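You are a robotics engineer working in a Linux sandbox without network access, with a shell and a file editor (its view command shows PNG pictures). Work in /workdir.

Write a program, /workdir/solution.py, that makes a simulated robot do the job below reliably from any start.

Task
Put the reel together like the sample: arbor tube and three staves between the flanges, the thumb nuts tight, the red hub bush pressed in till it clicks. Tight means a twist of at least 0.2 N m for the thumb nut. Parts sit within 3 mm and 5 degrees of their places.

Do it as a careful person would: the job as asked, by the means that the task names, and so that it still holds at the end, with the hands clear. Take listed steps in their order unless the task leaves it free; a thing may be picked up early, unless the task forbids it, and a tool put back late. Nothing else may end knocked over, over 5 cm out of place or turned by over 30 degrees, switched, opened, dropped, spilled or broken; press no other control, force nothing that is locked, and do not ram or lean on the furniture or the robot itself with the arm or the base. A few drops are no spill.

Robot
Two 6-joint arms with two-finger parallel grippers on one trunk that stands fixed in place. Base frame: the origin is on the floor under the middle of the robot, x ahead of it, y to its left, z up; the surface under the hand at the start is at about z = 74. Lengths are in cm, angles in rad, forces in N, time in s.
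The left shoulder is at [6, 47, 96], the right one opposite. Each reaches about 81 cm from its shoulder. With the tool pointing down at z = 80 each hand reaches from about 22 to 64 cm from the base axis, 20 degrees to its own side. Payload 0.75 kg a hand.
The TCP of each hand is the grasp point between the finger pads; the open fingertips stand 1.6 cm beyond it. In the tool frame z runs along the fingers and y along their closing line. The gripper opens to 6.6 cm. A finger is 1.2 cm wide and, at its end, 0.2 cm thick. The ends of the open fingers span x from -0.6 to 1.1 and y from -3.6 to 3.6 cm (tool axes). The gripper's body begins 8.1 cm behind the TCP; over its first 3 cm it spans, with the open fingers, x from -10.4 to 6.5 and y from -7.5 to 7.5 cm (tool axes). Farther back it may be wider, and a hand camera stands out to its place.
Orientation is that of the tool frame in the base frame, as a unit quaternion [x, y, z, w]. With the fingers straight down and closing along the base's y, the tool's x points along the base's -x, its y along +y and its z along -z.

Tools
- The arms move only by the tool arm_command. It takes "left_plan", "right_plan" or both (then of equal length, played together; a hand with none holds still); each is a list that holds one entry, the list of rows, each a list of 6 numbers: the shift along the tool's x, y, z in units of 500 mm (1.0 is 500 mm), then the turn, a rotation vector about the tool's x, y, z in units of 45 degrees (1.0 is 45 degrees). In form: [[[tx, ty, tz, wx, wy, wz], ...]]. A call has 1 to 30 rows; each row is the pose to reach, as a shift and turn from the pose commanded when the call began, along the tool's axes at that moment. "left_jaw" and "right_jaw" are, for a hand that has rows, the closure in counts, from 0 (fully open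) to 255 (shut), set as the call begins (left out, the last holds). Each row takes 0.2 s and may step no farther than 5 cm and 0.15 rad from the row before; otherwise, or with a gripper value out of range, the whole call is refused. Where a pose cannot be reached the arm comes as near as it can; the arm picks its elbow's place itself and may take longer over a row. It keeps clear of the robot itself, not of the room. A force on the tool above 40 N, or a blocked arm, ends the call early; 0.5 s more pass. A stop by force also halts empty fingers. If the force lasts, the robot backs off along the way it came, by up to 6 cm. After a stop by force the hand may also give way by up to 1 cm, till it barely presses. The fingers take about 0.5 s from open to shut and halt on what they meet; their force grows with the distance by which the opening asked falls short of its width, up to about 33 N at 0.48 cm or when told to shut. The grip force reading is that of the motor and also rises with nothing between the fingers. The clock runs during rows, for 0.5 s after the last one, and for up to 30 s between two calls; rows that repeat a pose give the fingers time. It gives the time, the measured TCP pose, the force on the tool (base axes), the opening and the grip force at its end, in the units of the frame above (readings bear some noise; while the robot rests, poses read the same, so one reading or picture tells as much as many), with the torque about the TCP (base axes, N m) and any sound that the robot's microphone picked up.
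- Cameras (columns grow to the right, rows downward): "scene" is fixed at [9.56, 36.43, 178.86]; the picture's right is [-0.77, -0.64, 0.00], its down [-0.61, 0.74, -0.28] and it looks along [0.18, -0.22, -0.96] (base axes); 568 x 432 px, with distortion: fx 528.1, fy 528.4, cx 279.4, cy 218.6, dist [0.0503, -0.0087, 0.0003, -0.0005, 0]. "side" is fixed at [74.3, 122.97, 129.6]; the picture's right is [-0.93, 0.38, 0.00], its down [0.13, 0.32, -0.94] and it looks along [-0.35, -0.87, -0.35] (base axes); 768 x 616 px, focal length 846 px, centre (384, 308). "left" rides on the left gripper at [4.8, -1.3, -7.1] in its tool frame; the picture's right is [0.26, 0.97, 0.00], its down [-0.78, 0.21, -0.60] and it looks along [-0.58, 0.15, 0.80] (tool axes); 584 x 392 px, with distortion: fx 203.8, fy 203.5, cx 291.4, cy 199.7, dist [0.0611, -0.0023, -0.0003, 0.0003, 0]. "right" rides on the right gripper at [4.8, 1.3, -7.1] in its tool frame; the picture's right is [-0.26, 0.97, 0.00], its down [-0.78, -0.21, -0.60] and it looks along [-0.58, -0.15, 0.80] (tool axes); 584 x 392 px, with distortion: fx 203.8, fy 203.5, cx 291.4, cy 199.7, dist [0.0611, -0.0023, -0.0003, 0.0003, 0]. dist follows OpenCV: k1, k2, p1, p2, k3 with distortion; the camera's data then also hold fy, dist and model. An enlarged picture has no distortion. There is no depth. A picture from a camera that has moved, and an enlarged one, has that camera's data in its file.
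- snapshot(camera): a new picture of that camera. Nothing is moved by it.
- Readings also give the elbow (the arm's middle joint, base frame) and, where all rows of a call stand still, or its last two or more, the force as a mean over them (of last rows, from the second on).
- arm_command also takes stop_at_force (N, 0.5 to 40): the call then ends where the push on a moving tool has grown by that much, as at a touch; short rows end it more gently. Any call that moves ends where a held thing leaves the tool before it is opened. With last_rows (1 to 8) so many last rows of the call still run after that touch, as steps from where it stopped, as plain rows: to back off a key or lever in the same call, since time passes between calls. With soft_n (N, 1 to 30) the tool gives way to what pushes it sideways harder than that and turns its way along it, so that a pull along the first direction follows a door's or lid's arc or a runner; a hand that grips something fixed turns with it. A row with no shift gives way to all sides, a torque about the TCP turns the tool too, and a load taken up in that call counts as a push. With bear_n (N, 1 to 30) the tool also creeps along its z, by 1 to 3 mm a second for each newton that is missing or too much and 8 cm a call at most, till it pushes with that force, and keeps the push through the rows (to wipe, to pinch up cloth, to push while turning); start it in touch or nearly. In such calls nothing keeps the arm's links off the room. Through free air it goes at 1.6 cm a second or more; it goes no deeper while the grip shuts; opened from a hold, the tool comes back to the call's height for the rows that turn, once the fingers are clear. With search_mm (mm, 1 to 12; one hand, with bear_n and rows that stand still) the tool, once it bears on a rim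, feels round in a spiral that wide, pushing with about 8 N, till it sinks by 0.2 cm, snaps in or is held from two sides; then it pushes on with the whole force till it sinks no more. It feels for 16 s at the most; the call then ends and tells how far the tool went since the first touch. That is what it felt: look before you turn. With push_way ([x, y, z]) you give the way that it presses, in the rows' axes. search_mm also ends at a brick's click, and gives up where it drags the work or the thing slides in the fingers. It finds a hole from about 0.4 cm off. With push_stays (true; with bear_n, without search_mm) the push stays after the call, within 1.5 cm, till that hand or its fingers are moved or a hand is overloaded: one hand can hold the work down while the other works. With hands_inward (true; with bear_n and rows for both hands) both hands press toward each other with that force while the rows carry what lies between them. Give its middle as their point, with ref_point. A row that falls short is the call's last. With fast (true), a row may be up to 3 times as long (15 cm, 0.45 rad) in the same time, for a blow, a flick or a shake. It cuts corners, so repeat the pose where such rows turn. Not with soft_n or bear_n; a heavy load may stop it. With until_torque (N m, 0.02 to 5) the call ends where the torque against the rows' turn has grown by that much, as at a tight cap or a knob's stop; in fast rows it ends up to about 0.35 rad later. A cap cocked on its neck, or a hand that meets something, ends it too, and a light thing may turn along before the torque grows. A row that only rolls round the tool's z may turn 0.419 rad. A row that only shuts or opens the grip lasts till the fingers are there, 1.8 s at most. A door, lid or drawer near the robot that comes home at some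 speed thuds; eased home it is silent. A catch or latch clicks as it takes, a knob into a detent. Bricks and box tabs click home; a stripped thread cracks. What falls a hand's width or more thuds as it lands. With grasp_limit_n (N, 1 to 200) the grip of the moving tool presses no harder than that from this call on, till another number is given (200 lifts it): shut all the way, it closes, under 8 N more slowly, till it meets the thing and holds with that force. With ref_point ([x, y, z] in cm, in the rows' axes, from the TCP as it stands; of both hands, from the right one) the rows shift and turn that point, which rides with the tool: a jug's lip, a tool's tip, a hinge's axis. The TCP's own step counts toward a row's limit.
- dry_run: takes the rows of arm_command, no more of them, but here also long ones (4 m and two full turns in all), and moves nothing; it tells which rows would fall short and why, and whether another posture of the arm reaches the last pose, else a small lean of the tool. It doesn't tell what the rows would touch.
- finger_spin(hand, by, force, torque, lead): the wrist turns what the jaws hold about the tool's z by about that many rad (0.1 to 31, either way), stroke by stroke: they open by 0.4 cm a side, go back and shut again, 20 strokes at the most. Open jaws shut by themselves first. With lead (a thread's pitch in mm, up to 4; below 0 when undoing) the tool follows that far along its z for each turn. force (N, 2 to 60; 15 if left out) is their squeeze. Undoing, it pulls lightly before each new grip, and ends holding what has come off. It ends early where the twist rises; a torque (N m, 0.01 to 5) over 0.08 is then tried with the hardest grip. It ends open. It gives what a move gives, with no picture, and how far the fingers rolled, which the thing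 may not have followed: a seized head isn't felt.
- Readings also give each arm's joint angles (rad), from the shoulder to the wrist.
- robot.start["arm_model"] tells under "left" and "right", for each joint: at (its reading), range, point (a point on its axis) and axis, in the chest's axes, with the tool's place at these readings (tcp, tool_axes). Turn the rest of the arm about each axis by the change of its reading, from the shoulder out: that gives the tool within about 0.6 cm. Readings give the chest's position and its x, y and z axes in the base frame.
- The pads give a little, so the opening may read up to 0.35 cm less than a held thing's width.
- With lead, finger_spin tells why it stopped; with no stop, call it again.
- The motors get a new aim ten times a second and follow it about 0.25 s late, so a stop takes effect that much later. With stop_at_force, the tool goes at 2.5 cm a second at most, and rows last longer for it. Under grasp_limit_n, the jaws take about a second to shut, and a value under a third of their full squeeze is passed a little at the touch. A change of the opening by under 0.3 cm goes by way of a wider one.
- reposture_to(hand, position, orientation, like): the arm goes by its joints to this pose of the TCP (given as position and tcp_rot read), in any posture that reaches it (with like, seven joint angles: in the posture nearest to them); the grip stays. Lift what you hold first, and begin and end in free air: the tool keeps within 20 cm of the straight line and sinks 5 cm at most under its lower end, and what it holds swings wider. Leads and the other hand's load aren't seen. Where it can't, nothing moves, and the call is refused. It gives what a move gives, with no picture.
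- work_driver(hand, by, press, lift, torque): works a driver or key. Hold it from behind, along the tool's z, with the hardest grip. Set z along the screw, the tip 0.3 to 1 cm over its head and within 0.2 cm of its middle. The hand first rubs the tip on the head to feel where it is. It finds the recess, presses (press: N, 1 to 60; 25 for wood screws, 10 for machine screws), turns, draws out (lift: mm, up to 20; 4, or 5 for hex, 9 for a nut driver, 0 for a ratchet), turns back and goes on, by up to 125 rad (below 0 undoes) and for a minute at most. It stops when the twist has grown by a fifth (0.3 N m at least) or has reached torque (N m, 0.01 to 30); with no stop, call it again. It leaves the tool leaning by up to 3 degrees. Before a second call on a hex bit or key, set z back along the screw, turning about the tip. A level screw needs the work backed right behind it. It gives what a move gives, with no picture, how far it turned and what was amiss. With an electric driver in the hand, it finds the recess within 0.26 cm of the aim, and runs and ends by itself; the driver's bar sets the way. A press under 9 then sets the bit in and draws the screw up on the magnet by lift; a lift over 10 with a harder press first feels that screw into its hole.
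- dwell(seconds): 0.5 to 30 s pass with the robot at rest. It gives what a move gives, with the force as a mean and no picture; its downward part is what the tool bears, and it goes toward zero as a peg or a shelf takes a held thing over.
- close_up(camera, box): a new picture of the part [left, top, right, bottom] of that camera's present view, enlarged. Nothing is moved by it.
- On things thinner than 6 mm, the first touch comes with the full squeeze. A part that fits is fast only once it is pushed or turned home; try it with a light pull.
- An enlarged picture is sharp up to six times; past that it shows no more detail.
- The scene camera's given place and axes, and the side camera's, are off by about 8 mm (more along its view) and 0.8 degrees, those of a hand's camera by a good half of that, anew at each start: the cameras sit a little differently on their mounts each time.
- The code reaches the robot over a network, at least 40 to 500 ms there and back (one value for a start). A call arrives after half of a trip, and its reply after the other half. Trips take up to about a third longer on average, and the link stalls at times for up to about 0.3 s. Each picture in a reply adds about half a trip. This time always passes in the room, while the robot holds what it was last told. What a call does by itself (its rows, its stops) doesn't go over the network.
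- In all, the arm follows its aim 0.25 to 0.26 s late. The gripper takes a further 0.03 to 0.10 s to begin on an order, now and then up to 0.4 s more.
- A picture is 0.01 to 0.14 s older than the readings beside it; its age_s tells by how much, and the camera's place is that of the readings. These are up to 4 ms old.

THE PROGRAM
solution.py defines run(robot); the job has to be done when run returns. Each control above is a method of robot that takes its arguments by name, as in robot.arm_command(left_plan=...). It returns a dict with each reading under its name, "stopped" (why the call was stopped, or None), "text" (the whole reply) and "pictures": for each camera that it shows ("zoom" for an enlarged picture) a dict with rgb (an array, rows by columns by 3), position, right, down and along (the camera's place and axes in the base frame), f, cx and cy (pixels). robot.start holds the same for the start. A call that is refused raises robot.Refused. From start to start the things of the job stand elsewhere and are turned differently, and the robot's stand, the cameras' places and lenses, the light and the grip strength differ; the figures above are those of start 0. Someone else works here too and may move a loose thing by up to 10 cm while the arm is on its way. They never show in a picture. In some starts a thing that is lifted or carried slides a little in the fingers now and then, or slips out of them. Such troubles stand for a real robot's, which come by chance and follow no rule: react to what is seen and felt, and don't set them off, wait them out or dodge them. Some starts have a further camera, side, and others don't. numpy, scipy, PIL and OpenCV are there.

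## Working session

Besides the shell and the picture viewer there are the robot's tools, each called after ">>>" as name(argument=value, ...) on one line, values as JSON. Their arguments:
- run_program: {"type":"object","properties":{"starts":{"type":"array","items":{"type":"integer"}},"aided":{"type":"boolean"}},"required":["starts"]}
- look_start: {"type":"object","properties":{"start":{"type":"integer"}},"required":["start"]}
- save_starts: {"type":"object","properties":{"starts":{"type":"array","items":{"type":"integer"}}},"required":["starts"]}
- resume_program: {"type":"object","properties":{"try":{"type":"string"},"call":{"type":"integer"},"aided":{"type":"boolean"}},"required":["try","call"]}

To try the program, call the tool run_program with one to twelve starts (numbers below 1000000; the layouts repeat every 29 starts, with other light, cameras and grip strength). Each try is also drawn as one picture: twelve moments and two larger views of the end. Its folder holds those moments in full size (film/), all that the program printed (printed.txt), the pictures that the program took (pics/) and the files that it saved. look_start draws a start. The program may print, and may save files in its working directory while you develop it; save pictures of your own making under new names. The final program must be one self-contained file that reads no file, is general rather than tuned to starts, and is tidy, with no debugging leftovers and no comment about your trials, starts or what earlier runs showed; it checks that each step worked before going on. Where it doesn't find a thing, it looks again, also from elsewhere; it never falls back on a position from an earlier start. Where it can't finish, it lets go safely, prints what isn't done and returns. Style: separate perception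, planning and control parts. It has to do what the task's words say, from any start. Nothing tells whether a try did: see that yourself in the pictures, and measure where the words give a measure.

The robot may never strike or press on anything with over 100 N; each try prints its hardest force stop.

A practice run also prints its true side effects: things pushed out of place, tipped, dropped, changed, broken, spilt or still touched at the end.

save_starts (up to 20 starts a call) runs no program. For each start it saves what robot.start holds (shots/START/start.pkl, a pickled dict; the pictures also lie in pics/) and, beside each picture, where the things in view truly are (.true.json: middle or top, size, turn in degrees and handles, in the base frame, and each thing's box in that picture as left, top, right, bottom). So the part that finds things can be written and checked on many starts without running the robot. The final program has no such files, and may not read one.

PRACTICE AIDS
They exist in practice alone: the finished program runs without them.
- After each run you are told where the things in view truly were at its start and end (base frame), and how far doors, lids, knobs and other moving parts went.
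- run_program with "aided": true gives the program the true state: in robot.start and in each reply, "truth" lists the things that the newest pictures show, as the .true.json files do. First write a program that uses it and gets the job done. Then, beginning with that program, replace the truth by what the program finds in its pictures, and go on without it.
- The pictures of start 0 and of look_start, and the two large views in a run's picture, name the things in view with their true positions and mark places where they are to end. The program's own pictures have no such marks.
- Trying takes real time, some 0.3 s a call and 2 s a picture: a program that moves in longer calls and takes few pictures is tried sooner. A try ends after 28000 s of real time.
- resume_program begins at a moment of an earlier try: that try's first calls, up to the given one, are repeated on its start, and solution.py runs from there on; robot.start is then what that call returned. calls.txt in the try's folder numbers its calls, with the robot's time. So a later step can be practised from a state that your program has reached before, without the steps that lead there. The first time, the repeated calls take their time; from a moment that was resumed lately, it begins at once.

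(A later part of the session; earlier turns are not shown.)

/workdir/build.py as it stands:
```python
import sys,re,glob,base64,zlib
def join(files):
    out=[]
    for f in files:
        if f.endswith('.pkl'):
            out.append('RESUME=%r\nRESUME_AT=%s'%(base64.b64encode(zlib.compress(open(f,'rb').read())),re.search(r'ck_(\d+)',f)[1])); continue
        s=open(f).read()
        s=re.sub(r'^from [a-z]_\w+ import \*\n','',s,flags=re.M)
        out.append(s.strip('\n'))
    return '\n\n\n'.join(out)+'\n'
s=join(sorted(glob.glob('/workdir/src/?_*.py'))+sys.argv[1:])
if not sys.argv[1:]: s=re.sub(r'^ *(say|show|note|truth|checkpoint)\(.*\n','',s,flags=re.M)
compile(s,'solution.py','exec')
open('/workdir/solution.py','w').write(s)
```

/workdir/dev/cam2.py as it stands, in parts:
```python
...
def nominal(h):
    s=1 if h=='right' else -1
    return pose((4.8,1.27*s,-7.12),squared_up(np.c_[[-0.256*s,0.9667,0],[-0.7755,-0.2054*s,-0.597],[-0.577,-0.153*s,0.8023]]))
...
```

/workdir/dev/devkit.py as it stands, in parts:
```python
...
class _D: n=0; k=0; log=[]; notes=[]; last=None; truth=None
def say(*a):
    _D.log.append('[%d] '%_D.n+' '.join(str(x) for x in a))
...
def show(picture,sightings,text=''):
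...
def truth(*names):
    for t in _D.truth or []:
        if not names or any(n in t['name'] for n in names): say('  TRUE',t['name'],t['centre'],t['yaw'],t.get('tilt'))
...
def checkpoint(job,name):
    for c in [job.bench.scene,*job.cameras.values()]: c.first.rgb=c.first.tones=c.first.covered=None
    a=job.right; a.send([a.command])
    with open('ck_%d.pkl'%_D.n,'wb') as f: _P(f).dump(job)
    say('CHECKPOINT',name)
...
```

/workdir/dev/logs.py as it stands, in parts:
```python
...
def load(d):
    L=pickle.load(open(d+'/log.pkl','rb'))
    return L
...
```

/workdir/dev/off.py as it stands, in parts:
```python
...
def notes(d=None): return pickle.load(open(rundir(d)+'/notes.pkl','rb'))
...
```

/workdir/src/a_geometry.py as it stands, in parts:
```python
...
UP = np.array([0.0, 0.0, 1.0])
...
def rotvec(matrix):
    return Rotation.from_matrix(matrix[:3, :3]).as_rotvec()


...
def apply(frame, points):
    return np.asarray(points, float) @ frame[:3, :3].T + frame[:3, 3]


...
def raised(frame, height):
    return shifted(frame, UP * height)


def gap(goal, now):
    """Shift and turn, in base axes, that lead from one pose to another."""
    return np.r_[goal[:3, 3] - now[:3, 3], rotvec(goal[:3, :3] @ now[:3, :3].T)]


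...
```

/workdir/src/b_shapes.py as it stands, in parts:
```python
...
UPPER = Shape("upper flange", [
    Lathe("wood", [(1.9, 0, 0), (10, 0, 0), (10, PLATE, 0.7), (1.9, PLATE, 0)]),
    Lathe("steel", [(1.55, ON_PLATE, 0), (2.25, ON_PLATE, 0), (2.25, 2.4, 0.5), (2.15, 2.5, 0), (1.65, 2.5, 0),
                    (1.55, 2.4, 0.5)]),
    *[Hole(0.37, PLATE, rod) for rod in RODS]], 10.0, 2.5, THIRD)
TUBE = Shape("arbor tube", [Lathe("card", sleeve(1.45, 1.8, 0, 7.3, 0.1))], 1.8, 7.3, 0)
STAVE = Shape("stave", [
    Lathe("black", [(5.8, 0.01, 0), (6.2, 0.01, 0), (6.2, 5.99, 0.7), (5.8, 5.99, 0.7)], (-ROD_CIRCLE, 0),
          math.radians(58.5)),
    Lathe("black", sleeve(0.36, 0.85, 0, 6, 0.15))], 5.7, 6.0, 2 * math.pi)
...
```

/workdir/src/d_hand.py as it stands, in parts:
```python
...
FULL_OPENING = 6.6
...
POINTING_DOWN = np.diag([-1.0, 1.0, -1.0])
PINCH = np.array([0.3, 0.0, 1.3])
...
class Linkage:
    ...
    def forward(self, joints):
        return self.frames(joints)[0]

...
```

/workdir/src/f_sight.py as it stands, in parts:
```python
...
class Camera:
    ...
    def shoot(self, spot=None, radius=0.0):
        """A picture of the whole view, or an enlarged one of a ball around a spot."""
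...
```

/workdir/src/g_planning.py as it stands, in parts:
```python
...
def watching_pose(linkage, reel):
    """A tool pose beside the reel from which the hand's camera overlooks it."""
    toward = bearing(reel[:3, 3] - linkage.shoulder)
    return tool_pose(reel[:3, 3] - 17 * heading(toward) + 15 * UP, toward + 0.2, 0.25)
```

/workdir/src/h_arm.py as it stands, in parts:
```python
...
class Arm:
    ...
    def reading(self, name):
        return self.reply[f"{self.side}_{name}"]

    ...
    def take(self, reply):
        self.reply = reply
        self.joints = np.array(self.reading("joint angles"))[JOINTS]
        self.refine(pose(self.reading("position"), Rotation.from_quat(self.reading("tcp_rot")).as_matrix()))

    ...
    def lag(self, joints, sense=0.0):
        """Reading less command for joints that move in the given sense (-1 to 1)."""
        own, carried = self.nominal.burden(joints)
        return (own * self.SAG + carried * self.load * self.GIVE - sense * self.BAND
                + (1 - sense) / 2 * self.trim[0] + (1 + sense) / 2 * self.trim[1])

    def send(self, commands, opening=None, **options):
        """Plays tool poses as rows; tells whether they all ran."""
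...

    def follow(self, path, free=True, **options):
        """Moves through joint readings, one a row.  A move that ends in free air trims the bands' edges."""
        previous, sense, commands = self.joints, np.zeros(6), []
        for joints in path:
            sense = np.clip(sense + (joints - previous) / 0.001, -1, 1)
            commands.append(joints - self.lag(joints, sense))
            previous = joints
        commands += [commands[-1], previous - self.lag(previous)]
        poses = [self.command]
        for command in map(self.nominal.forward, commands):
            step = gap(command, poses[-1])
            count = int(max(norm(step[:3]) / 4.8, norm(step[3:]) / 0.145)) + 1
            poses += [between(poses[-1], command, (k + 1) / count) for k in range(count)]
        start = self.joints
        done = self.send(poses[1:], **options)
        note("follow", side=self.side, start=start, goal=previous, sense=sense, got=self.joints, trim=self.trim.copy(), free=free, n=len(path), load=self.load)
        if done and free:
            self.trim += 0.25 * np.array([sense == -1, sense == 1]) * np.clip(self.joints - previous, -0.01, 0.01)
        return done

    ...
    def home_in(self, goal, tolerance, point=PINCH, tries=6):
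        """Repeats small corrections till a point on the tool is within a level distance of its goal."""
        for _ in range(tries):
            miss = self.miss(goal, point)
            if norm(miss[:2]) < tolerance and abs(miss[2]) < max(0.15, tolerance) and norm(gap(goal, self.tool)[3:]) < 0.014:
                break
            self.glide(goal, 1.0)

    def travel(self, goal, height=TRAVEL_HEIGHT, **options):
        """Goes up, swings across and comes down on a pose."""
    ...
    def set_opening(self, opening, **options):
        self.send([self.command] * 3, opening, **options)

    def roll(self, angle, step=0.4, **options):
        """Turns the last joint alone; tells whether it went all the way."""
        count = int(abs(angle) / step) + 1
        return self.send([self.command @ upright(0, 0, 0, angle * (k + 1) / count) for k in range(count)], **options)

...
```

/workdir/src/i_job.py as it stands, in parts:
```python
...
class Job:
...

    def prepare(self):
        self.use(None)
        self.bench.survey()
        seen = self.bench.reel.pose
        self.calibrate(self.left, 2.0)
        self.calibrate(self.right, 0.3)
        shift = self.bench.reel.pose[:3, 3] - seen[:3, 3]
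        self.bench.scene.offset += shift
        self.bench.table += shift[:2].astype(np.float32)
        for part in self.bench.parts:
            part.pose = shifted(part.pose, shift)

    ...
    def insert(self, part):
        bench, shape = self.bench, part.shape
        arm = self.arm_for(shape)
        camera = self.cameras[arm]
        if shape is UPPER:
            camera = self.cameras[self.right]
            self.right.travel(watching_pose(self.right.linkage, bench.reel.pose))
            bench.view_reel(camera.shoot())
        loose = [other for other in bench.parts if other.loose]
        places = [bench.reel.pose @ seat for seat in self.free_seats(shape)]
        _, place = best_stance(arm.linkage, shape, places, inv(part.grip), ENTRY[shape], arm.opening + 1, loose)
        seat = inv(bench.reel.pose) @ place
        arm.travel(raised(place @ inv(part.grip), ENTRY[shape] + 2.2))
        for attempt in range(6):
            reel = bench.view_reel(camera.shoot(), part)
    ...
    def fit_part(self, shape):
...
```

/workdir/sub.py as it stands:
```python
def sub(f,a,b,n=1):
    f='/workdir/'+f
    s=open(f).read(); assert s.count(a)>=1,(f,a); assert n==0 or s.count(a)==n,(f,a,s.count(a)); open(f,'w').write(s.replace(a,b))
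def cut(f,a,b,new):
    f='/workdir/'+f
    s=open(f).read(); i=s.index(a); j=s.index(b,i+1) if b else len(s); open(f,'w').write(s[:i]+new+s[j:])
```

```bash
cd /workdir && ./L | cut -c1-400 | grep -v '^left_\|^chest\|spin$'
```

```text
/workdir/runs/018_start6
[314] r q [0.876 0.742 1.173 0.082 1.238 0.438] F [0.1, 0.4, 0.3] T [-0.06, 0.04, 0.09] w 2.49 [38.2  -5.27 82.73] lag -0.011
[315] press q [0.876 0.741 1.175 0.081 1.236 0.443] F [1.6, 1.4, 4.4] T [-0.04, 0.12, -0.04] w 2.49 [38.22 -5.27 82.72] lag 0.005
[316] press q [0.876 0.741 1.174 0.081 1.236 0.437] F [-1.8, -0.9, 6.2] T [0.06, -0.12, 0.0] w 2.47 [38.23 -5.27 82.72] lag -0.001
[317] press q [0.876 0.742 1.174 0.081 1.236 0.435] F [2.7, 1.9, 12.5] T [-0.05, 0.07, 0.02] w 2.44 [38.23 -5.27 82.71] lag -0.003
[318] press q [0.876 0.739 1.179 0.081 1.231 0.436] F [1.6, 1.6, 13.8] T [-0.1, -0.01, 0.0] w 2.44 [38.23 -5.27 82.71] lag -0.0
[319]      TRUE [([40.0, -9.9, 78.6], -102.0), ([38.4, -5.1, 83.0], -109.0)]
[320] r q [0.876 0.742 1.176 0.082 1.234 0.546] F [-0.2, -0.6, 12.0] T [0.08, -0.12, 0.11] w 2.43 [38.21 -5.28 82.65] lag -0.011
[321] r q [0.876 0.742 1.176 0.081 1.233 0.667] F [2.4, 2.4, 12.9] T [-0.02, -0.04, 0.2] w 2.43 [38.23 -5.28 82.63] lag -0.01
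[322] r q [0.876 0.747 1.179 0.082 1.23  0.781] F [1.8, 0.2, 12.3] T [-0.03, 0.11, 0.28] w 2.22 [38.16 -5.33 82.33] lag -0.015
[323]      TRUE [([39.9, -9.9, 78.6], -102.0), ([38.4, -5.2, 83.0], -126.0)]
[324] r q [0.876 0.747 1.177 0.081 1.232 0.898] F [-0.3, -1.8, 9.6] T [0.3, 0.05, 0.32] w 2.19 [38.16 -5.34 82.33] lag -0.019
[325] r q [0.876 0.747 1.178 0.081 1.232 1.024] F [1.5, 1.8, 11.8] T [0.22, 0.2, 0.28] w 2.19 [38.16 -5.34 82.33] lag -0.013
[326] r q [0.876 0.748 1.176 0.083 1.233 1.134] F [1.8, 0.7, 11.9] T [0.18, 0.07, 0.34] w 2.19 [38.16 -5.33 82.32] lag -0.022
[327]      TRUE [([39.9, -9.9, 78.6], -102.0), ([38.4, -5.2, 83.0], -147.0)]
[328] r q [0.876 0.748 1.176 0.084 1.233 1.253] F [0.9, 0.2, 10.7] T [0.19, 0.03, 0.36] w 2.19 [38.16 -5.33 82.32] lag -0.022
[329] r q [0.876 0.748 1.176 0.082 1.234 1.374] F [-0.2, -0.7, 9.1] T [0.21, 0.07, 0.4] w 2.19 [38.16 -5.33 82.32] lag -0.023
[330] r q [0.877 0.748 1.176 0.081 1.232 1.498] F [0.9, -0.4, 10.9] T [0.22, 0.08, 0.42] w 2.19 [38.16 -5.32 82.32] lag -0.02
[331]      TRUE [([39.9, -9.9, 78.6], -102.0), ([38.4, -5.2, 83.0], -167.0)]
[332] r q [0.876 0.747 1.178 0.084 1.23  1.612] F [1.8, 0.5, 10.9] T [0.23, 0.02, 0.43] w 2.24 [38.15 -5.3  82.31] lag -0.024
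[333] r q [0.876 0.747 1.177 0.083 1.231 1.735] F [-0.7, -1.5, 9.2] T [0.32, -0.11, 0.51] w 2.24 [38.15 -5.31 82.32] lag -0.022
[334] r q [0.877 0.747 1.178 0.082 1.23  1.852] F [0.3, 0.1, 10.7] T [0.26, 0.01, 0.48] w 2.24 [38.14 -5.3  82.32] lag -0.025
[335]      TRUE [([39.9, -9.9, 78.6], -103.0), ([38.4, -5.2, 83.0], 173.0)]
[336] r q [0.877 0.748 1.177 0.082 1.232 1.971] F [-0.2, -0.7, 11.3] T [0.18, -0.05, 0.49] w 2.25 [38.13 -5.3  82.32] lag -0.027
[337] r q [0.877 0.747 1.179 0.083 1.23  2.091] F [0.7, -0.2, 11.5] T [0.18, -0.04, 0.49] w 2.25 [38.11 -5.31 82.32] lag -0.026
[338] r q [0.878 0.747 1.178 0.081 1.232 2.213] F [1.4, 0.2, 11.3] T [0.17, -0.12, 0.53] w 2.25 [38.09 -5.3  82.32] lag -0.026
[339]      TRUE [([39.6, -10.0, 78.6], -105.0), ([38.3, -5.2, 83.0], 154.0)]
[340] r q [0.878 0.747 1.178 0.082 1.231 2.332] F [1.4, 0.4, 11.7] T [0.24, -0.15, 0.56] w 2.25 [38.07 -5.28 82.32] lag -0.026
[341] r q [0.879 0.748 1.177 0.081 1.233 2.451] F [-0.8, -1.1, 10.1] T [0.3, -0.29, 0.55] w 2.25 [38.05 -5.26 82.31] lag -0.029
[342] r q [0.88  0.747 1.178 0.081 1.232 2.571] F [-0.8, 0.0, 11.9] T [0.21, -0.17, 0.53] w 2.26 [38.01 -5.25 82.31] lag -0.03
[343]      TRUE [([38.7, -10.1, 78.6], -114.0), ([38.2, -5.2, 83.0], 134.0)]
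```

```bash
cd /workdir && cat > dev/m2.py <<'EOF'
def main(robot,job):
    arm=job.right; cam=job.cameras[arm]; bench=job.bench
    def st(t): say(t,'q',arm.joints.round(3),'F',arm.reading('wrist_force'),'T',arm.reading('wrist_torque')[2],'w',arm.opening,apply(arm.tool,PINCH*UP).round(2), 'lag', gap(arm.command,arm.read).round(2))
    def tr(): 
        p=cam.shoot(apply(arm.tool,PINCH),4); show(p,[],'spin')
        say('     TRUE',[(t['centre'],t['yaw']) for t in _D.truth if 'lower' in t['name'] or ('nut' in t['name'] and t['centre'][2]>80)])
    goal=raised(arm.tool,.75); arm.set_opening(4); arm.home_in(goal,.07,PINCH*UP); arm.set_opening(0); st('shut'); q=arm.joints
    arm.load=-10; arm.send([arm.nominal.forward(q-arm.lag(q))]*3); st('press')
    arm.roll(2.2,.2); st('r'); tr()
    for k in range(7):
        arm.roll(.22); st('r')
        if k%3==0: tr()
    arm.roll(.5,.1,until_torque=.02); st('stop?')
    arm.send([arm.command]*3); st('hold')
    arm.set_opening(4); st('open')
    arm.send([arm.command]*3); st('hold')
    for k in range(3): arm.send([raised(arm.command,2)]*3); st('up')
    arm.send([arm.command]*20); st('hold')
EOF
python build.py dev/devkit.py dev/m2.py runs/017_start6/ck_313.pkl
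```

```text
(no output)
```

>>> resume_program(try="017_start6", call=313, aided=true)

```text
start 6: the program ran to its end; ended at 699 s after 24 calls; force stops 0; side effects: none; picture: runs/019_start6/film.png
truly, at the start (base frame, cm): lower reel flange middle [51.2, -1.5, 78.6], turned -77.0 degrees; arbor tube middle [40.1, -22.9, 77.6], turned -80.0 degrees; upper reel flange middle [48.1, 28.0, 75.3], turned -42.0 degrees; barrel stave middle [62.9, -19.5, 77.0], turned -100.0 degrees; barrel stave middle [54.8, -25.6, 77.0], turned -86.0 degrees; barrel stave middle [57.9, -33.2, 77.0], turned -105.0 degrees; hub bush middle [31.2, 12.2, 75.2], turned -104.0 degrees; thumb nut middle [33.1, -30.5, 75.2], turned -75.0 degrees; thumb nut middle [42.0, -33.0, 75.2], turned -93.0 degrees; thumb nut middle [31.9, -35.7, 75.2], turned -124.0 degrees
truly, at the end (base frame, cm): lower reel flange middle [39.8, -10.2, 78.6], turned -103.0 degrees; arbor tube middle [39.9, -10.2, 78.1], turned -62.0 degrees; upper reel flange middle [39.8, -10.3, 82.1], turned -103.0 degrees; barrel stave middle [44.4, -11.3, 77.9], turned -13.0 degrees; barrel stave middle [36.7, -13.6, 77.9], turned -133.0 degrees; hub bush middle [31.2, 12.2, 75.2], turned -104.0 degrees; thumb nut middle [33.1, -30.5, 75.2], turned -75.0 degrees; thumb nut middle [42.0, -33.0, 75.2], turned -93.0 degrees; thumb nut middle [38.4, -5.4, 83.0], turned -154.0 degrees
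[337] hold q [0.888 0.685 1.087 0.084 1.392 2.079] F [1.4, 1.0, -0.6] T 0.02 w 4.0 [37.58 -4.95 88.23] lag [ 0.18  0.24  1.07  0.01 -0.01 -0.  ]
```

```bash
cd /workdir && ./L | cut -c1-400 | grep -v '^left_\|^chest\|spin$'
```

```text
/workdir/runs/019_start6
[316] shut q [ 0.876  0.731  1.165  0.081  1.258 -1.749] F [0.1, 0.3, 0.5] T 0.01 w 2.44 [38.21 -5.28 83.57] lag [ 0.32  0.52  1.63  0.03 -0.02 -0.  ]
[317] press q [ 0.876  0.731  1.165  0.081  1.258 -1.749] F [0.3, 1.5, 12.9] T -0.01 w 2.44 [38.21 -5.29 83.56] lag [-0.17 -0.11 -0.26 -0.01  0.    0.  ]
[318] r q [0.876 0.731 1.166 0.08  1.255 0.444] F [1.0, 2.0, 10.1] T 0.07 w 2.44 [38.25 -5.29 83.52] lag [-0.2  -0.1  -0.22 -0.01  0.01 -0.01]
[319]      TRUE [([40.0, -9.9, 78.6], -102.0), ([38.5, -5.1, 83.0], -109.0)]
[320] r q [0.877 0.731 1.166 0.078 1.255 0.659] F [1.7, 0.6, 9.6] T 0.14 w 2.44 [38.26 -5.29 83.52] lag [-0.21 -0.1  -0.22 -0.01  0.01 -0.01]
[321]      TRUE [([40.0, -9.9, 78.6], -102.0), ([38.5, -5.1, 83.0], -122.0)]
[322] r q [0.876 0.732 1.164 0.081 1.257 0.873] F [2.8, 2.4, 8.2] T 0.24 w 2.44 [38.25 -5.3  83.5 ] lag [-0.2  -0.1  -0.2  -0.01  0.01 -0.02]
[323] r q [0.876 0.731 1.168 0.082 1.253 1.093] F [1.0, 0.5, 8.4] T 0.32 w 2.49 [38.22 -5.29 83.46] lag [-0.17 -0.1  -0.16 -0.01  0.01 -0.02]
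[324] r q [0.878 0.733 1.164 0.085 1.26  1.315] F [-1.2, -0.3, 8.8] T 0.28 w 2.54 [38.03 -5.22 83.43] lag [ 0.01 -0.18 -0.14 -0.01  0.   -0.02]
[325]      TRUE [([40.0, -9.9, 78.6], -102.0), ([38.5, -5.1, 83.0], -144.0)]
[326] r q [0.885 0.734 1.166 0.081 1.255 1.536] F [-0.2, 2.3, 8.6] T 0.24 w 2.41 [37.81 -5.02 83.35] lag [ 0.23 -0.38 -0.05 -0.    0.01 -0.02]
[327] r q [0.887 0.736 1.164 0.085 1.253 1.751] F [1.2, 3.1, 7.6] T 0.44 w 2.34 [37.74 -4.87 83.31] lag [ 0.29 -0.53 -0.02 -0.01  0.   -0.03]
[328] r q [0.887 0.736 1.164 0.089 1.249 1.976] F [1.3, 5.9, 7.0] T 0.14 w 2.19 [37.72 -4.73 83.31] lag [ 0.31 -0.66 -0.02 -0.01  0.   -0.02]
[329]      TRUE [([39.9, -10.1, 78.6], -103.0), ([38.4, -5.3, 83.0], -153.0)]
[330] STOP arm_command stopped in row 2 (right hand): the torque grew by the amount asked; the commanded pose is now the measured one
[330] stop? q [0.889 0.735 1.166 0.085 1.245 2.07 ] F [-2.0, -2.5, 0.1] T -0.11 w 2.07 [37.7  -4.68 83.3 ] lag [0. 0. 0. 0. 0. 0.]
[331] hold q [0.889 0.735 1.166 0.085 1.245 2.07 ] F [-1.4, -1.8, 0.4] T 0.02 w 2.07 [37.7  -4.68 83.3 ] lag [0. 0. 0. 0. 0. 0.]
[332] open q [0.89  0.736 1.165 0.085 1.246 2.07 ] F [-1.8, -2.0, -0.9] T 0.01 w 4.0 [37.7  -4.65 83.3 ] lag [ 0.   -0.02  0.    0.    0.    0.  ]
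[333] hold q [0.89  0.736 1.165 0.085 1.246 2.07 ] F [-0.1, -1.3, 0.6] T -0.01 w 4.0 [37.7  -4.65 83.3 ] lag [ 0.   -0.02  0.    0.    0.    0.  ]
[334] up q [0.889 0.728 1.152 0.086 1.289 2.069] F [-0.5, 0.9, -2.3] T 0.01 w 4.0 [37.45 -5.   84.11] lag [ 0.26  0.29  1.19  0.02 -0.02 -0.  ]
[335] up q [0.889 0.705 1.126 0.085 1.338 2.073] F [0.2, -0.4, -2.4] T 0.03 w 4.0 [37.47 -5.03 86.06] lag [ 0.27  0.31  1.24  0.02 -0.02 -0.  ]
[336] up q [0.889 0.687 1.089 0.084 1.392 2.079] F [1.7, 1.0, -2.1] T 0.02 w 4.0 [37.53 -5.   88.07] lag [ 0.23  0.28  1.23  0.02 -0.02 -0.  ]
[337] hold q [0.888 0.685 1.087 0.084 1.392 2.079] F [1.4, 1.0, -0.6] T 0.02 w 4.0 [37.58 -4.95 88.23] lag [ 0.18  0.24  1.07  0.01 -0.01 -0.  ]
```

```bash
cd /workdir && cat > dev/an8.py <<'EOF'
from off import *
np.set_printoptions(precision=2,suppress=True,linewidth=200)
for r in sys.argv[1:]:
    for kind,n,k in notes(r):
        if kind=='send':
            tau=k['J'].T@(k['w']*[.01,.01,.01,1,1,1]); print(n,'lag',(k['lag']*1000).round(1),'tau',tau)
EOF
python dev/an8.py 019; python dev/an8.py 018 | head -8
```

```text
314 lag [-1.3 25.1 10.2 -0.3 -3.2  1.2] tau [ 0.58  0.17 -0.3   0.22 -0.29  0.02]
315 lag [-1.9 28.9  8.1  0.1  1.3 -2.1] tau [0.15 0.7  0.95 0.03 0.45 0.01]
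316 lag [-1.7 26.5  8.4  0.   3.4 -1.8] tau [ 0.07 -0.13 -0.06 -0.05  0.1   0.  ]
317 lag [-1.5 -1.6 -6.2  1.   0.4 -0.7] tau [ 0.35 -6.83 -3.92  0.33 -0.12  0.02]
318 lag [-1.1 -2.7 -2.9 -1.4 -4.5 -6.2] tau [ 0.31 -5.55 -3.48  0.18 -0.39 -0.07]
320 lag [ -0.4  -2.3  -3.9  -3.9  -3.7 -12. ] tau [-0.37 -5.34 -3.28 -0.11 -0.39 -0.15]
322 lag [ -1.3  -0.9  -5.6  -0.8  -1.5 -17.4] tau [-0.14 -4.76 -3.42 -0.05 -0.73 -0.24]
323 lag [ -1.2  -2.1  -2.    0.1  -5.2 -17.1] tau [ 0.07 -4.75 -2.88 -0.06 -0.37 -0.34]
324 lag [  1.5   0.6  -6.1   2.5   1.8 -14.9] tau [ 0.68 -4.57 -2.23  0.17  0.21 -0.28]
326 lag [  8.4   0.9  -3.8  -1.1  -3.2 -14.8] tau [ 1.06 -4.78 -2.97  0.35 -0.34 -0.24]
327 lag [  9.8   3.3  -6.9   2.6  -3.9 -19.3] tau [ 0.93 -4.34 -3.05  0.15 -0.55 -0.44]
328 lag [ 10.    3.3  -6.7   7.2  -8.6 -14.8] tau [ 1.49 -4.35 -3.62  0.48 -1.09 -0.14]
330 lag [  11.3    3.5   -6.8    6.2   -9.9 -422.2] tau [-0.07  0.26  0.87  0.06  0.58  0.11]
331 lag [-0. -0. -0.  0. -0. -0.] tau [ 0.03 -0.    0.51 -0.01  0.41 -0.02]
332 lag [ 0.2  0.6 -1.1 -0.   0.5  0.3] tau [ 0.13  0.78  1.05 -0.03  0.53 -0.01]
333 lag [ 0.2  0.6 -1.1 -0.   0.5  0.3] tau [-0.38 -0.19  0.16 -0.15  0.22  0.01]
334 lag [-0.5 16.8 11.   2.4 -5.3 -5.3] tau [ 0.5   1.13  0.5   0.16 -0.12 -0.01]
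335 lag [-0.5 14.5 16.7  2.4 -8.7 -5.6] tau [-0.18  1.22  0.68 -0.1  -0.03 -0.04]
336 lag [-0.8 14.1 17.   2.4 -8.6 -4.6] tau [-0.37  0.9   0.04 -0.13 -0.46 -0.03]
337 lag [-1.2 11.8 15.5  2.7 -8.8 -4.9] tau [-0.25  0.13 -0.34 -0.08 -0.41 -0.03]
314 lag [ -0.9  26.4   8.9  -2.6   2.2 -10.4] tau [ 0.18 -0.13 -0.12  0.    0.01 -0.08]
315 lag [-1.  15.9  7.  -1.6 -2.2  4.6] tau [-0.25 -2.46 -1.76  0.09 -0.31  0.05]
316 lag [-1.1  8.1  1.7 -1.2 -1.6 -1.7] tau [ 0.45 -3.17 -1.31  0.18  0.26 -0.01]
317 lag [-1.1  0.3 -3.2 -0.6 -1.6 -3.7] tau [-0.48 -6.89 -4.38  0.05 -0.53 -0.01]
318 lag [-1.4 -9.8 -3.9  0.4 -6.4 -2.5] tau [-0.14 -7.47 -4.48  0.1  -0.36  0.01]
320 lag [ -1.7  -7.1  -6.9   1.7  -3.2 -13.1] tau [-0.   -6.39 -3.32  0.05  0.01 -0.12]
321 lag [ -1.5  -6.9  -6.5   0.6  -4.2 -11.7] tau [-0.01 -7.22 -4.64  0.04 -0.64 -0.2 ]
322 lag [ -1.5  -2.8  -3.6   1.6  -7.1 -18.1] tau [-0.4  -6.54 -3.73 -0.09 -0.11 -0.27]
```

```bash
cd /workdir && python - <<'EOF'
from sub import *
sub('src/h_arm.py','''    def follow(self''','''    def synchronise(self):
        """Learns the commanded pose: the lightest force stop makes it equal to the measured one."""
        for rise in (2, -2, 2, -2):
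            if not self.send([raised(self.command, rise)] * 2, stop_at_force=0.5):
                return

    def follow(self''')
sub('src/i_job.py','''    def prepare(self):
''','''    def prepare(self):
        for arm in self.arms:
            arm.synchronise()
''')
open('dev/m3.py','w').write('''def main(robot,job):
    job=Job(robot); job.prepare(); checkpoint(job,'prepared')
    job.fit_part(TUBE); truth('lower','tube'); checkpoint(job,'tube')
    for k in range(3):
        job.fit_part(STAVE); truth('lower','stave'); checkpoint(job,'stave')
    job.fit_part(UPPER); truth('lower','upper'); checkpoint(job,'upper')
''')
sub('src/i_job.py','self.right.travel(watching_pose(self.right.linkage, bench.reel.pose))','self.right.travel(watching_pose(self.right.linkage, bench.reel.pose), opening=FULL_OPENING)')
EOF
python build.py dev/devkit.py dev/m3.py
```

```text
(no output)
```

>>> run_program(starts=[0,1,2], aided=true)

```text
start 0: the program ran to its end; ended at 701 s after 372 calls; force stops 0; side effects: reel upper is still touched; picture: runs/020_start0/film.png
truly, at the start (base frame, cm): lower reel flange middle [41.3, 9.5, 78.6], turned -82.0 degrees; arbor tube middle [23.6, -10.0, 77.6], turned -43.0 degrees; upper reel flange middle [36.0, 42.6, 75.3], turned -92.0 degrees; barrel stave middle [54.3, -7.7, 77.0], turned -85.0 degrees; barrel stave middle [40.8, -16.0, 77.0], turned -103.0 degrees; barrel stave middle [40.9, -27.2, 77.0], turned -45.0 degrees; hub bush middle [25.5, 25.8, 75.2], turned -106.0 degrees; thumb nut middle [31.5, -6.7, 75.2], turned -93.0 degrees; thumb nut middle [30.6, -13.1, 75.2], turned 64.0 degrees; thumb nut middle [30.6, -21.9, 75.2], turned -120.0 degrees; sample reel middle [71.8, 10.5, 79.3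], turned -90.0 degrees
truly, at the end (base frame, cm): lower reel flange middle [30.5, -2.3, 78.6], turned -88.0 degrees; arbor tube middle [30.6, -2.3, 78.0], turned -42.0 degrees; upper reel flange middle [30.7, -2.6, 85.3], turned -84.0 degrees; barrel stave middle [28.1, 1.6, 77.9], turned 123.0 degrees; barrel stave middle [28.4, -6.4, 77.9], turned -119.0 degrees; barrel stave middle [35.2, -2.2, 77.9], turned 2.0 degrees; hub bush middle [25.5, 25.8, 75.2], turned -106.0 degrees; thumb nut middle [51.6, -21.4, 75.2], turned -125.0 degrees; thumb nut middle [24.3, -18.8, 75.2], turned 92.0 degrees; thumb nut middle [30.6, -21.9, 75.2], turned -120.0 degrees; sample reel middle [71.8, 10.5, 79.3], turned -90.0 degrees
n.py", line 1708, in main
    job.fit_part(UPPER); truth('lower','upper'); checkpoint(job,'upper')
    ~~~~~~~~~~~~^^^^^^^
  File "solution.py", line 1638, in fit_part
    self.recover()
    ~~~~~~~~~~~~^^
  File "solution.py", line 1624, in recover
    raise RuntimeError("held")
RuntimeError: held

start 1: the program ran to its end; ended at 645 s after 331 calls; force stops 0; side effects: none; picture: runs/020_start1/film.png
truly, at the start (base frame, cm): lower reel flange middle [51.9, 11.0, 78.6], turned -96.0 degrees; arbor tube middle [32.7, -6.4, 77.6], turned -22.0 degrees; upper reel flange middle [48.6, 36.2, 75.3], turned -99.0 degrees; barrel stave middle [52.5, -9.6, 77.0], turned -160.0 degrees; barrel stave middle [58.4, -21.1, 77.0], turned -74.0 degrees; barrel stave middle [63.0, -31.0, 77.0], turned -84.0 degrees; hub bush middle [35.2, 14.9, 75.2], turned -124.0 degrees; thumb nut middle [43.8, -15.4, 75.2], turned -96.0 degrees; thumb nut middle [40.5, -20.4, 75.2], turned -96.0 degrees; thumb nut middle [34.8,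 -25.9, 75.2], turned -84.0 degrees
truly, at the end (base frame, cm): lower reel flange middle [34.0, -3.9, 78.6], turned -75.0 degrees; arbor tube middle [34.1, -3.9, 78.1], turned -21.0 degrees; upper reel flange middle [34.2, -4.3, 83.8], turned 161.0 degrees; barrel stave middle [30.8, -0.7, 77.9], turned 135.0 degrees; barrel stave middle [38.5, -2.7, 77.9], turned 14.0 degrees; barrel stave middle [32.9, -8.3, 77.9], turned -105.0 degrees; hub bush middle [35.2, 14.9, 75.2], turned -124.0 degrees; thumb nut middle [40.6, -30.2, 75.2], turned -101.0 degrees; thumb nut middle [40.5, -20.4, 75.2], turned -96.0 degrees; thumb nut middle [34.8, -25.9, 75.2], turned -84.0 degrees
[331] CHECKPOINT upper

start 2: the program ran to its end; ended at 280 s after 168 calls; force stops 0; side effects: none; picture: runs/020_start2/film.png
truly, at the start (base frame, cm): lower reel flange middle [48.3, 4.8, 78.6], turned -88.0 degrees; arbor tube middle [33.5, -12.7, 77.6], turned -127.0 degrees; upper reel flange middle [46.6, 32.6, 75.3], turned -79.0 degrees; barrel stave middle [53.3, -12.5, 77.0], turned -106.0 degrees; barrel stave middle [59.2, -21.5, 77.0], turned -86.0 degrees; barrel stave middle [47.3, -32.2, 77.0], turned -70.0 degrees; hub bush middle [28.7, 17.3, 75.2], turned -70.0 degrees; thumb nut middle [38.3, -24.0, 75.2], turned -80.0 degrees; thumb nut middle [39.4, -16.9, 75.2], turned -21.0 degrees; thumb nut middle [28.5, -30.9, 75.2], turned -69.0 degrees
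truly, at the end (base frame, cm): lower reel flange middle [32.6, -4.5, 78.6], turned -97.0 degrees; arbor tube middle [32.5, -4.5, 78.1], turned -117.0 degrees; upper reel flange middle [46.6, 32.6, 75.3], turned -79.0 degrees; barrel stave middle [50.3, -14.8, 75.6], turned 160.0 degrees; barrel stave middle [59.2, -21.5, 77.0], turned -86.0 degrees; barrel stave middle [37.2, -5.0, 77.9], turned -7.0 degrees; hub bush middle [28.7, 17.3, 75.2], turned -70.0 degrees; thumb nut middle [38.3, -24.0, 75.2], turned -80.0 degrees; thumb nut middle [39.4, -16.9, 75.2], turned -21.0 degrees; thumb nut middle [28.5, -30.9, 75.2], turned -69.0 degrees; sample reel middle [76.8, 5.5, 79.3], turned -90.0 degrees
n.py", line 1707, in main
    job.fit_part(STAVE); truth('lower','stave'); checkpoint(job,'stave')
    ~~~~~~~~~~~~^^^^^^^
  File "solution.py", line 1638, in fit_part
    self.recover()
    ~~~~~~~~~~~~^^
  File "solution.py", line 1624, in recover
    raise RuntimeError("held")
RuntimeError: held
```

```bash
cd /workdir; for d in runs/020*; do ./L $d | grep 'runs\|STOP\|TROUBLE\|off \|over \|down \|seen \|home \|CHECK\|Error' | cut -c1-200; done
```

```text
runs/020_start0
[1] STOP arm_command stopped in row 1 (right hand): the force on the tool changed by as much as was asked; the commanded pose now lies on the row's line, as far along as the tool got
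[2] STOP arm_command stopped in row 1 (left hand): the force on the tool changed by as much as was asked; the commanded pose now lies on the row's line, as far along as the tool got
[35] left 7 off [-21.   1.   4.  51. -12. -28.] base [-0.02  0.09  0.41] rms [1.5 1.9 1.  2.1 1.5 1.2] mount [ 0.529  0.446 -0.559 -0.001  0.002 -0.   ] [41.55  9.48 74.45]
[55] right 6 off [-6. 10.  2. 10.  9. 74.] base [0.2  0.01 0.59] rms [1.1 1.3 1.3 0.6 1.4 1.4] mount [-0.205 -0.331  0.187 -0.    -0.001  0.004] [41.33  9.56 74.45]
[56] CHECKPOINT prepared
[155] over [-0.    0.04 -0.41]
[156] down [ 0.03 -0.04  0.58] [-2.8, -1.7, 1.8]
[157] seen [-0.14  0.08 -0.52] [0.004 0.022 0.002]
[158] home [ 0.13 -0.05  0.12] [-0.1, 0.9, 2.6]
[163] CHECKPOINT tube
[186] over [ 0.04  0.06 -0.31]
[187] down [-0.02  0.12  0.77] [-2.8, -4.8, -2.3]
[188] seen [ 0.06 -0.03 -0.77] [-0.008 -0.002  0.004]
[189] home [ 0.03  0.09 -0.07] [-1.8, -1.8, 1.1]
[194] CHECKPOINT stave
[213] over [ 0.   -0.01 -0.53]
[214] down [0.01 0.06 0.88] [0.3, 0.8, -0.6]
[215] seen [ 0.04  0.01 -0.89] [0.002 0.002 0.006]
[216] home [ 0.03 -0.02 -0.02] [-1.6, -2.2, -0.8]
[221] CHECKPOINT stave
[260] over [-0.04 -0.01 -0.5 ]
[261] down [-0.02  0.06  0.94] [-0.4, -0.1, -2.2]
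[262] seen [ 0.05 -0.   -0.97] [0.001 0.002 0.   ]
[263] home [-0.06  0.05 -0.15] [-0.9, -3.5, -0.1]
[268] CHECKPOINT stave
[299] over [-0.14  0.07 -0.48]
[300] down [-0.1   0.28  0.05] [-1.9, 0.7, 1.2]
[301] seen [-0.06 -0.26 -0.06] [0.003 0.068 0.077]
[312] over [-0.02 -0.16 -0.34]
[313] down [-0.11  0.1  -0.04] [2.0, -2.4, -1.7]
[314] seen [ 0.16 -0.23  0.03] [-0.     0.004 -0.043]
[329] over [-0.01  0.18 -0.6 ]
[330] down [-0.31  0.16 -0.04] [1.7, -4.2, 5.2]
[331] seen [ 0.2  -0.18  0.05] [-0.004  0.005 -0.079]
[343] over [-0.01 -0.02 -0.38]
[344] down [-0.09  0.23 -0.04] [-0.2, -1.2, 3.2]
[345] seen [ 0.01 -0.25  0.07] [-0.003  0.004 -0.018]
[352] over [-0.01 -0.02 -0.4 ]
[353] down [-0.13  0.23 -0.05] [0.4, -0.9, 0.2]
[354] seen [ 0.05 -0.23  0.07] [-0.003  0.007 -0.07 ]
[369] over [ 0.07  0.08 -0.43]
[370] down [-0.15  0.25 -0.07] [0.9, -1.2, 0.7]
[371] seen [ 0.09 -0.25  0.05] [-0.003  0.009  0.004]
[372] TROUBLE the upper flange does not go in
    raise RuntimeError("held")
RuntimeError: held
runs/020_start1
[1] STOP arm_command stopped in row 1 (right hand): the force on the tool changed by as much as was asked; the commanded pose now lies on the row's line, as far along as the tool got
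[2] STOP arm_command stopped in row 1 (left hand): the force on the tool changed by as much as was asked; the commanded pose now lies on the row's line, as far along as the tool got
[34] left 7 off [-20.  -1.  12.  52.  29.   9.] base [ 0.24 -0.12  0.42] rms [1.1 1.6 1.5 1.4 1.1 1.5] mount [ 0.184 -0.23   0.588 -0.002 -0.     0.002] [51.45 10.93 74.45]
[53] right 5 off [ 12.   5.  -0. -31.  36. -16.] base [0.24 0.08 0.42] rms [1.4 1.  0.7 1.7 1.8 1.2] mount [-0.07  -0.389 -0.439 -0.    -0.001  0.001] [51.37 11.   74.45]
[54] CHECKPOINT prepared
[134] over [ 0.04  0.08 -0.38]
[135] down [-0.11 -0.07  0.49] [1.7, 1.8, 1.8]
[136] seen [-0.02  0.08 -0.49] [0.003 0.004 0.002]
[137] home [-0.11 -0.19  0.09] [0.1, 0.5, 1.4]
[142] CHECKPOINT tube
[163] over [ 0.04  0.02 -0.51]
[164] down [-0.08  0.05  0.68] [-1.5, -2.4, -2.5]
[165] seen [ 0.   -0.12 -0.62] [-0.005 -0.005  0.002]
[166] home [-0.11 -0.14 -0.14] [2.8, 4.2, 2.6]
[171] CHECKPOINT stave
[195] over [ 0.01  0.04 -0.54]
[196] down [-0.74  0.17 -0.05] [0.7, -1.7, 5.7]
[197] seen [-0.04  0.61  0.04] [-0.007  0.009  0.021]
[211] over [-0.  -0.  -0.5]
[212] down [-0.5   0.05 -0.04] [-0.9, -3.8, 7.1]
[213] seen [-0.07  0.53  0.03] [0.02  0.01  0.004]
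[220] over [-0.02 -0.04 -0.54]
[221] down [0.09 0.12 0.9 ] [0.2, 0.5, -2.1]
[222] seen [ 0.05 -0.03 -0.9 ] [ 0.001 -0.004 -0.003]
[223] home [-0.18  0.1  -0.04] [-2.1, -1.5, 4.2]
[228] CHECKPOINT stave
[254] over [-0.21  0.1  -0.21]
[255] down [0.09 0.13 1.2 ] [0.6, 1.5, -1.7]
[256] seen [-0.01  0.1  -1.23] [ 0.006 -0.002 -0.012]
[257] home [0.01 0.07 0.04] [-2.0, -4.8, -0.2]
[262] CHECKPOINT stave
[290] over [ 0.07  0.04 -0.52]
[291] down [-0.15  0.19  0.08] [-1.4, 3.8, -0.8]
[292] seen [ 0.09 -0.22  0.11] [ 0.015 -0.007  0.008]
[307] over [-0.05  0.07 -0.58]
[308] down [-0.19  0.24 -0.02] [-5.1, 7.4, -1.9]
[309] seen [ 0.15 -0.22  0.06] [ 0.021 -0.01  -0.002]
[316] over [ 0.02 -0.   -0.28]
[317] down [-0.14  0.14 -0.04] [-4.6, 7.8, -2.0]
[318] seen [ 0.09 -0.19  0.12] [ 0.002 -0.001 -0.005]
[323] over [-0.03 -0.01 -0.47]
[324] down [-0.02  0.28  0.4 ] [-1.1, 2.4, -1.6]
[325] seen [ 0.02 -0.15 -0.24] [ 0.182 -0.08  -0.001]
[326] home [-0.22  0.78 -1.85] [-3.0, 3.5, 6.9]
[331] CHECKPOINT upper
runs/020_start2
[1] STOP arm_command stopped in row 1 (right hand): the force on the tool changed by as much as was asked; the commanded pose now lies on the row's line, as far along as the tool got
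[2] STOP arm_command stopped in row 1 (left hand): the force on the tool changed by as much as was asked; the commanded pose now lies on the row's line, as far along as the tool got
[34] left 7 off [  1.   2.  12.  -8. -14.  -9.] base [-0.03 -0.01  0.67] rms [1.  1.6 1.5 2.5 1.8 1.9] mount [-0.584  0.049  0.134 -0.003  0.     0.005] [48.36  4.88 74.45]
[54] right 5 off [ -2.   8.  -3.  20. -24.   4.] base [-0.21 -0.26  0.53] rms [1.1 2.4 1.  3.2 2.1 1.1] mount [ 0.826  0.041 -0.632 -0.003  0.002  0.004] [48.54  4.96 74.45]
[55] CHECKPOINT prepared
[114] over [-0.01  0.   -0.37]
[115] down [-0.08 -0.04  0.63] [-0.5, 0.1, 2.4]
[116] seen [ 0.11  0.11 -0.62] [-0.001  0.001 -0.   ]
[117] home [0.02 0.1  0.23] [-2.9, -3.3, -0.9]
[122] CHECKPOINT tube
[150] over [ 0.04  0.06 -0.37]
[151] down [0.03 0.22 0.9 ] [-3.0, -2.9, -1.7]
[152] seen [ 0.01 -0.02 -0.89] [-0.006  0.001  0.001]
[153] home [ 0.01 -0.01 -0.01] [-2.5, -2.0, 2.1]
[158] CHECKPOINT stave
[168] STOP arm_command stopped in row 10 (right hand): the held thing left the tool; the commanded pose is now the measured one
[168] TROUBLE the right arm was stopped: stopped in row 10 (right hand): the held thing left the tool; the commanded pose is now the measured one
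    raise RuntimeError("held")
RuntimeError: held
```

```bash
cd /workdir && ./L runs/020_start2 | sed -n '/158. CHECK/,/TROUBLE/p' | cut -c1-200; cat > dev/m2.py <<'EOF'
def main(robot,job):
    job=Job(robot)
    for arm in job.arms:
        say(arm.side,'start',arm.reading('tcp_rot'),arm.reading('position'),'guess',arm.command[:3,3],rotvec(arm.command[:3,:3]@POINTING_DOWN))
        def st(t): say(t,'F',arm.reading('wrist_force'),'lag', gap(arm.command,arm.read).round(3))
        def probe():
            arm.send([raised(arm.command,-3)]*3); st('down'); arm.send([raised(arm.command,3)]*3); st('up')
        probe()
        goal=raised(arm.read,2)
        try:
            r=robot.reposture_to(hand=arm.side,position=goal[:3,3].tolist(),orientation=Rotation.from_matrix(goal[:3,:3]).as_quat().tolist(),like=arm.reading('joint angles'))
            say(r['text'][-200:]); arm.take(r); arm.command=goal; st('reposture'); probe()
        except robot.Refused as e: say('refused',e)
        arm.roll(.8,until_torque=.02); st('roll'); probe()
EOF
python build.py dev/devkit.py dev/m2.py
```

```text
[158] CHECKPOINT stave
[161] v26 refresh stave 0.90 [-0.01 -0.12  0.04 -0.    0.   -0.01]
[164] v27 refresh stave 0.89 [ 0.04 -0.01  0.01 -0.    0.    0.  ]
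[165] grasp miss [-0.03 -0.04  0.06]
[166] width 1.97 2.05 33.2
[168] STOP arm_command stopped in row 10 (right hand): the held thing left the tool; the commanded pose is now the measured one
[168] EXTRA arm_command {'heard': 'thud'}
[168] TROUBLE the right arm was stopped: stopped in row 10 (right hand): the held thing left the tool; the commanded pose is now the measured one
```

>>> run_program(starts=[1], aided=true)

```text
start 1: the program ran to its end; ended at 24 s after 16 calls; force stops 0; side effects: none; picture: runs/021_start1/film.png
truly, at the start (base frame, cm): lower reel flange middle [51.9, 11.0, 78.6], turned -96.0 degrees; arbor tube middle [32.7, -6.4, 77.6], turned -22.0 degrees; upper reel flange middle [48.6, 36.2, 75.3], turned -99.0 degrees; barrel stave middle [52.5, -9.6, 77.0], turned -160.0 degrees; barrel stave middle [58.4, -21.1, 77.0], turned -74.0 degrees; barrel stave middle [63.0, -31.0, 77.0], turned -84.0 degrees; hub bush middle [35.2, 14.9, 75.2], turned -124.0 degrees; thumb nut middle [43.8, -15.4, 75.2], turned -96.0 degrees; thumb nut middle [40.5, -20.4, 75.2], turned -96.0 degrees; thumb nut middle [34.8, -25.9, 75.2], turned -84.0 degrees
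truly, at the end (base frame, cm): lower reel flange middle [51.9, 11.0, 78.6], turned -96.0 degrees; arbor tube middle [32.7, -6.4, 77.6], turned -22.0 degrees; upper reel flange middle [48.6, 36.2, 75.3], turned -99.0 degrees; barrel stave middle [52.5, -9.6, 77.0], turned -160.0 degrees; barrel stave middle [58.4, -21.1, 77.0], turned -74.0 degrees; barrel stave middle [63.0, -31.0, 77.0], turned -84.0 degrees; hub bush middle [35.2, 14.9, 75.2], turned -124.0 degrees; thumb nut middle [43.8, -15.4, 75.2], turned -96.0 degrees; thumb nut middle [40.5, -20.4, 75.2], turned -96.0 degrees; thumb nut middle [34.8, -25.9, 75.2], turned -84.0 degrees
[16] up F [-1.8, 2.5, -3.5] lag [ 0.16  -0.28   1.37  -0.03  -0.018 -0.006]
```

```bash
cd /workdir && ./L | cut -c1-300; python - <<'EOF'
import pickle
for i in range(0,29,3):
    s=pickle.load(open('/workdir/shots/%d/start.pkl'%i,'rb')); print(i,s['left_tcp_rot'],s['right_tcp_rot'])
EOF
```

```text
/workdir/runs/021_start1
[0] right start [-0.003, 1.0, -0.009, -0.004] [28.19, -5.87, 104.6] guess [ 28.191  -5.869 105.869] [ 0.01  -0.007  0.006]
[1] down F [2.8, 4.5, 0.6] lag [-0.039 -0.049  1.639  0.034 -0.019 -0.002]
[2] up F [-0.7, -1.2, -2.0] lag [ 0.081  0.171  1.809  0.038 -0.021 -0.002]
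[3] ght_joint angles: [1.077, 0.424, 0.0, 1.005, 0.0, 1.766, 1.068]
right_elbow: [14.22, -31.43, 120.87]
chest position: [-0.01, 0.0, 96.01]
chest axes: [[1.0, 0.0, 0.0], [0.0, 1.0, 0.0], [0.0, 0.0, 1.0]]
[3] reposture F [-2.5, -4.8, -2.4] lag [ 0.09   0.11   0.89   0.02  -0.012  0.   ]
[4] down F [3.2, 5.0, 1.5] lag [-0.07  -0.1    1.05   0.022 -0.014  0.   ]
[5] up F [-3.2, -4.8, -3.3] lag [ 0.09   0.11   0.79   0.02  -0.012  0.   ]
[6] roll F [-2.8, -5.1, -2.4] lag [ 0.08   0.07   0.8    0.022 -0.012 -0.008]
[7] down F [2.5, 4.3, 1.2] lag [-0.03  -0.17   1.29   0.029 -0.016 -0.003]
[8] up F [-3.2, -5.8, -2.5] lag [ 0.05  -0.01   0.88   0.022 -0.011 -0.003]
[8] left start [0.002, 1.0, 0.009, -0.006] [26.23, 12.37, 107.15] guess [ 26.236  12.36  108.132] [-0.006 -0.002 -0.004]
[9] down F [3.3, -3.4, 1.6] lag [-0.014  0.07   1.062 -0.024 -0.016  0.   ]
[10] up F [-1.5, 3.2, -2.7] lag [ 0.086 -0.12   1.432 -0.028 -0.02  -0.002]
[11] right_joint angles: [1.077, 0.433, 0.0, 0.99, 0.0, 1.775, 1.866]
right_elbow: [14.4, -31.17, 120.88]
chest position: [-0.01, 0.0, 96.01]
chest axes: [[1.0, 0.0, 0.0], [0.0, 1.0, 0.0], [0.0, 0.0, 1.0]]
[11] reposture F [-2.4, 4.4, -3.0] lag [ 0.11  -0.18   0.79  -0.022 -0.012  0.   ]
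[12] down F [1.6, -2.4, 1.7] lag [-0.02  0.06  0.67 -0.02 -0.01  0.  ]
[13] up F [-2.3, 4.3, -3.6] lag [ 0.14  -0.25   0.93  -0.026 -0.014  0.   ]
[14] roll F [-2.1, 3.6, -1.2] lag [ 0.11  -0.15   0.78  -0.022 -0.013 -0.009]
[15] down F [1.6, -3.7, 1.9] lag [ 0.     0.03   0.88  -0.02  -0.014 -0.005]
[16] up F [-1.8, 2.5, -3.5] lag [ 0.16  -0.28   1.37  -0.03  -0.018 -0.006]
0 [0.002, 1.0, 0.006, -0.009] [-0.004, 1.0, -0.009, -0.007]
3 [0.002, 1.0, 0.01, -0.006] [-0.001, 1.0, -0.009, -0.005]
6 [0.003, 1.0, 0.01, -0.007] [-0.001, 1.0, -0.003, -0.01]
9 [0.002, 1.0, 0.01, -0.008] [-0.002, 1.0, -0.008, -0.005]
12 [0.001, 1.0, 0.008, -0.007] [-0.002, 1.0, -0.007, -0.009]
15 [0.001, 1.0, 0.005, -0.008] [-0.003, 1.0, -0.009, -0.006]
18 [0.003, 1.0, 0.007, -0.008] [-0.003, 1.0, -0.007, -0.005]
21 [0.003, 1.0, 0.009, -0.006] [-0.001, 1.0, -0.006, -0.008]
24 [0.003, 1.0, 0.01, -0.007] [-0.002, 1.0, -0.008, -0.007]
27 [0.002, 1.0, 0.008, -0.005] [-0.002, 1.0, -0.008, -0.006]
```

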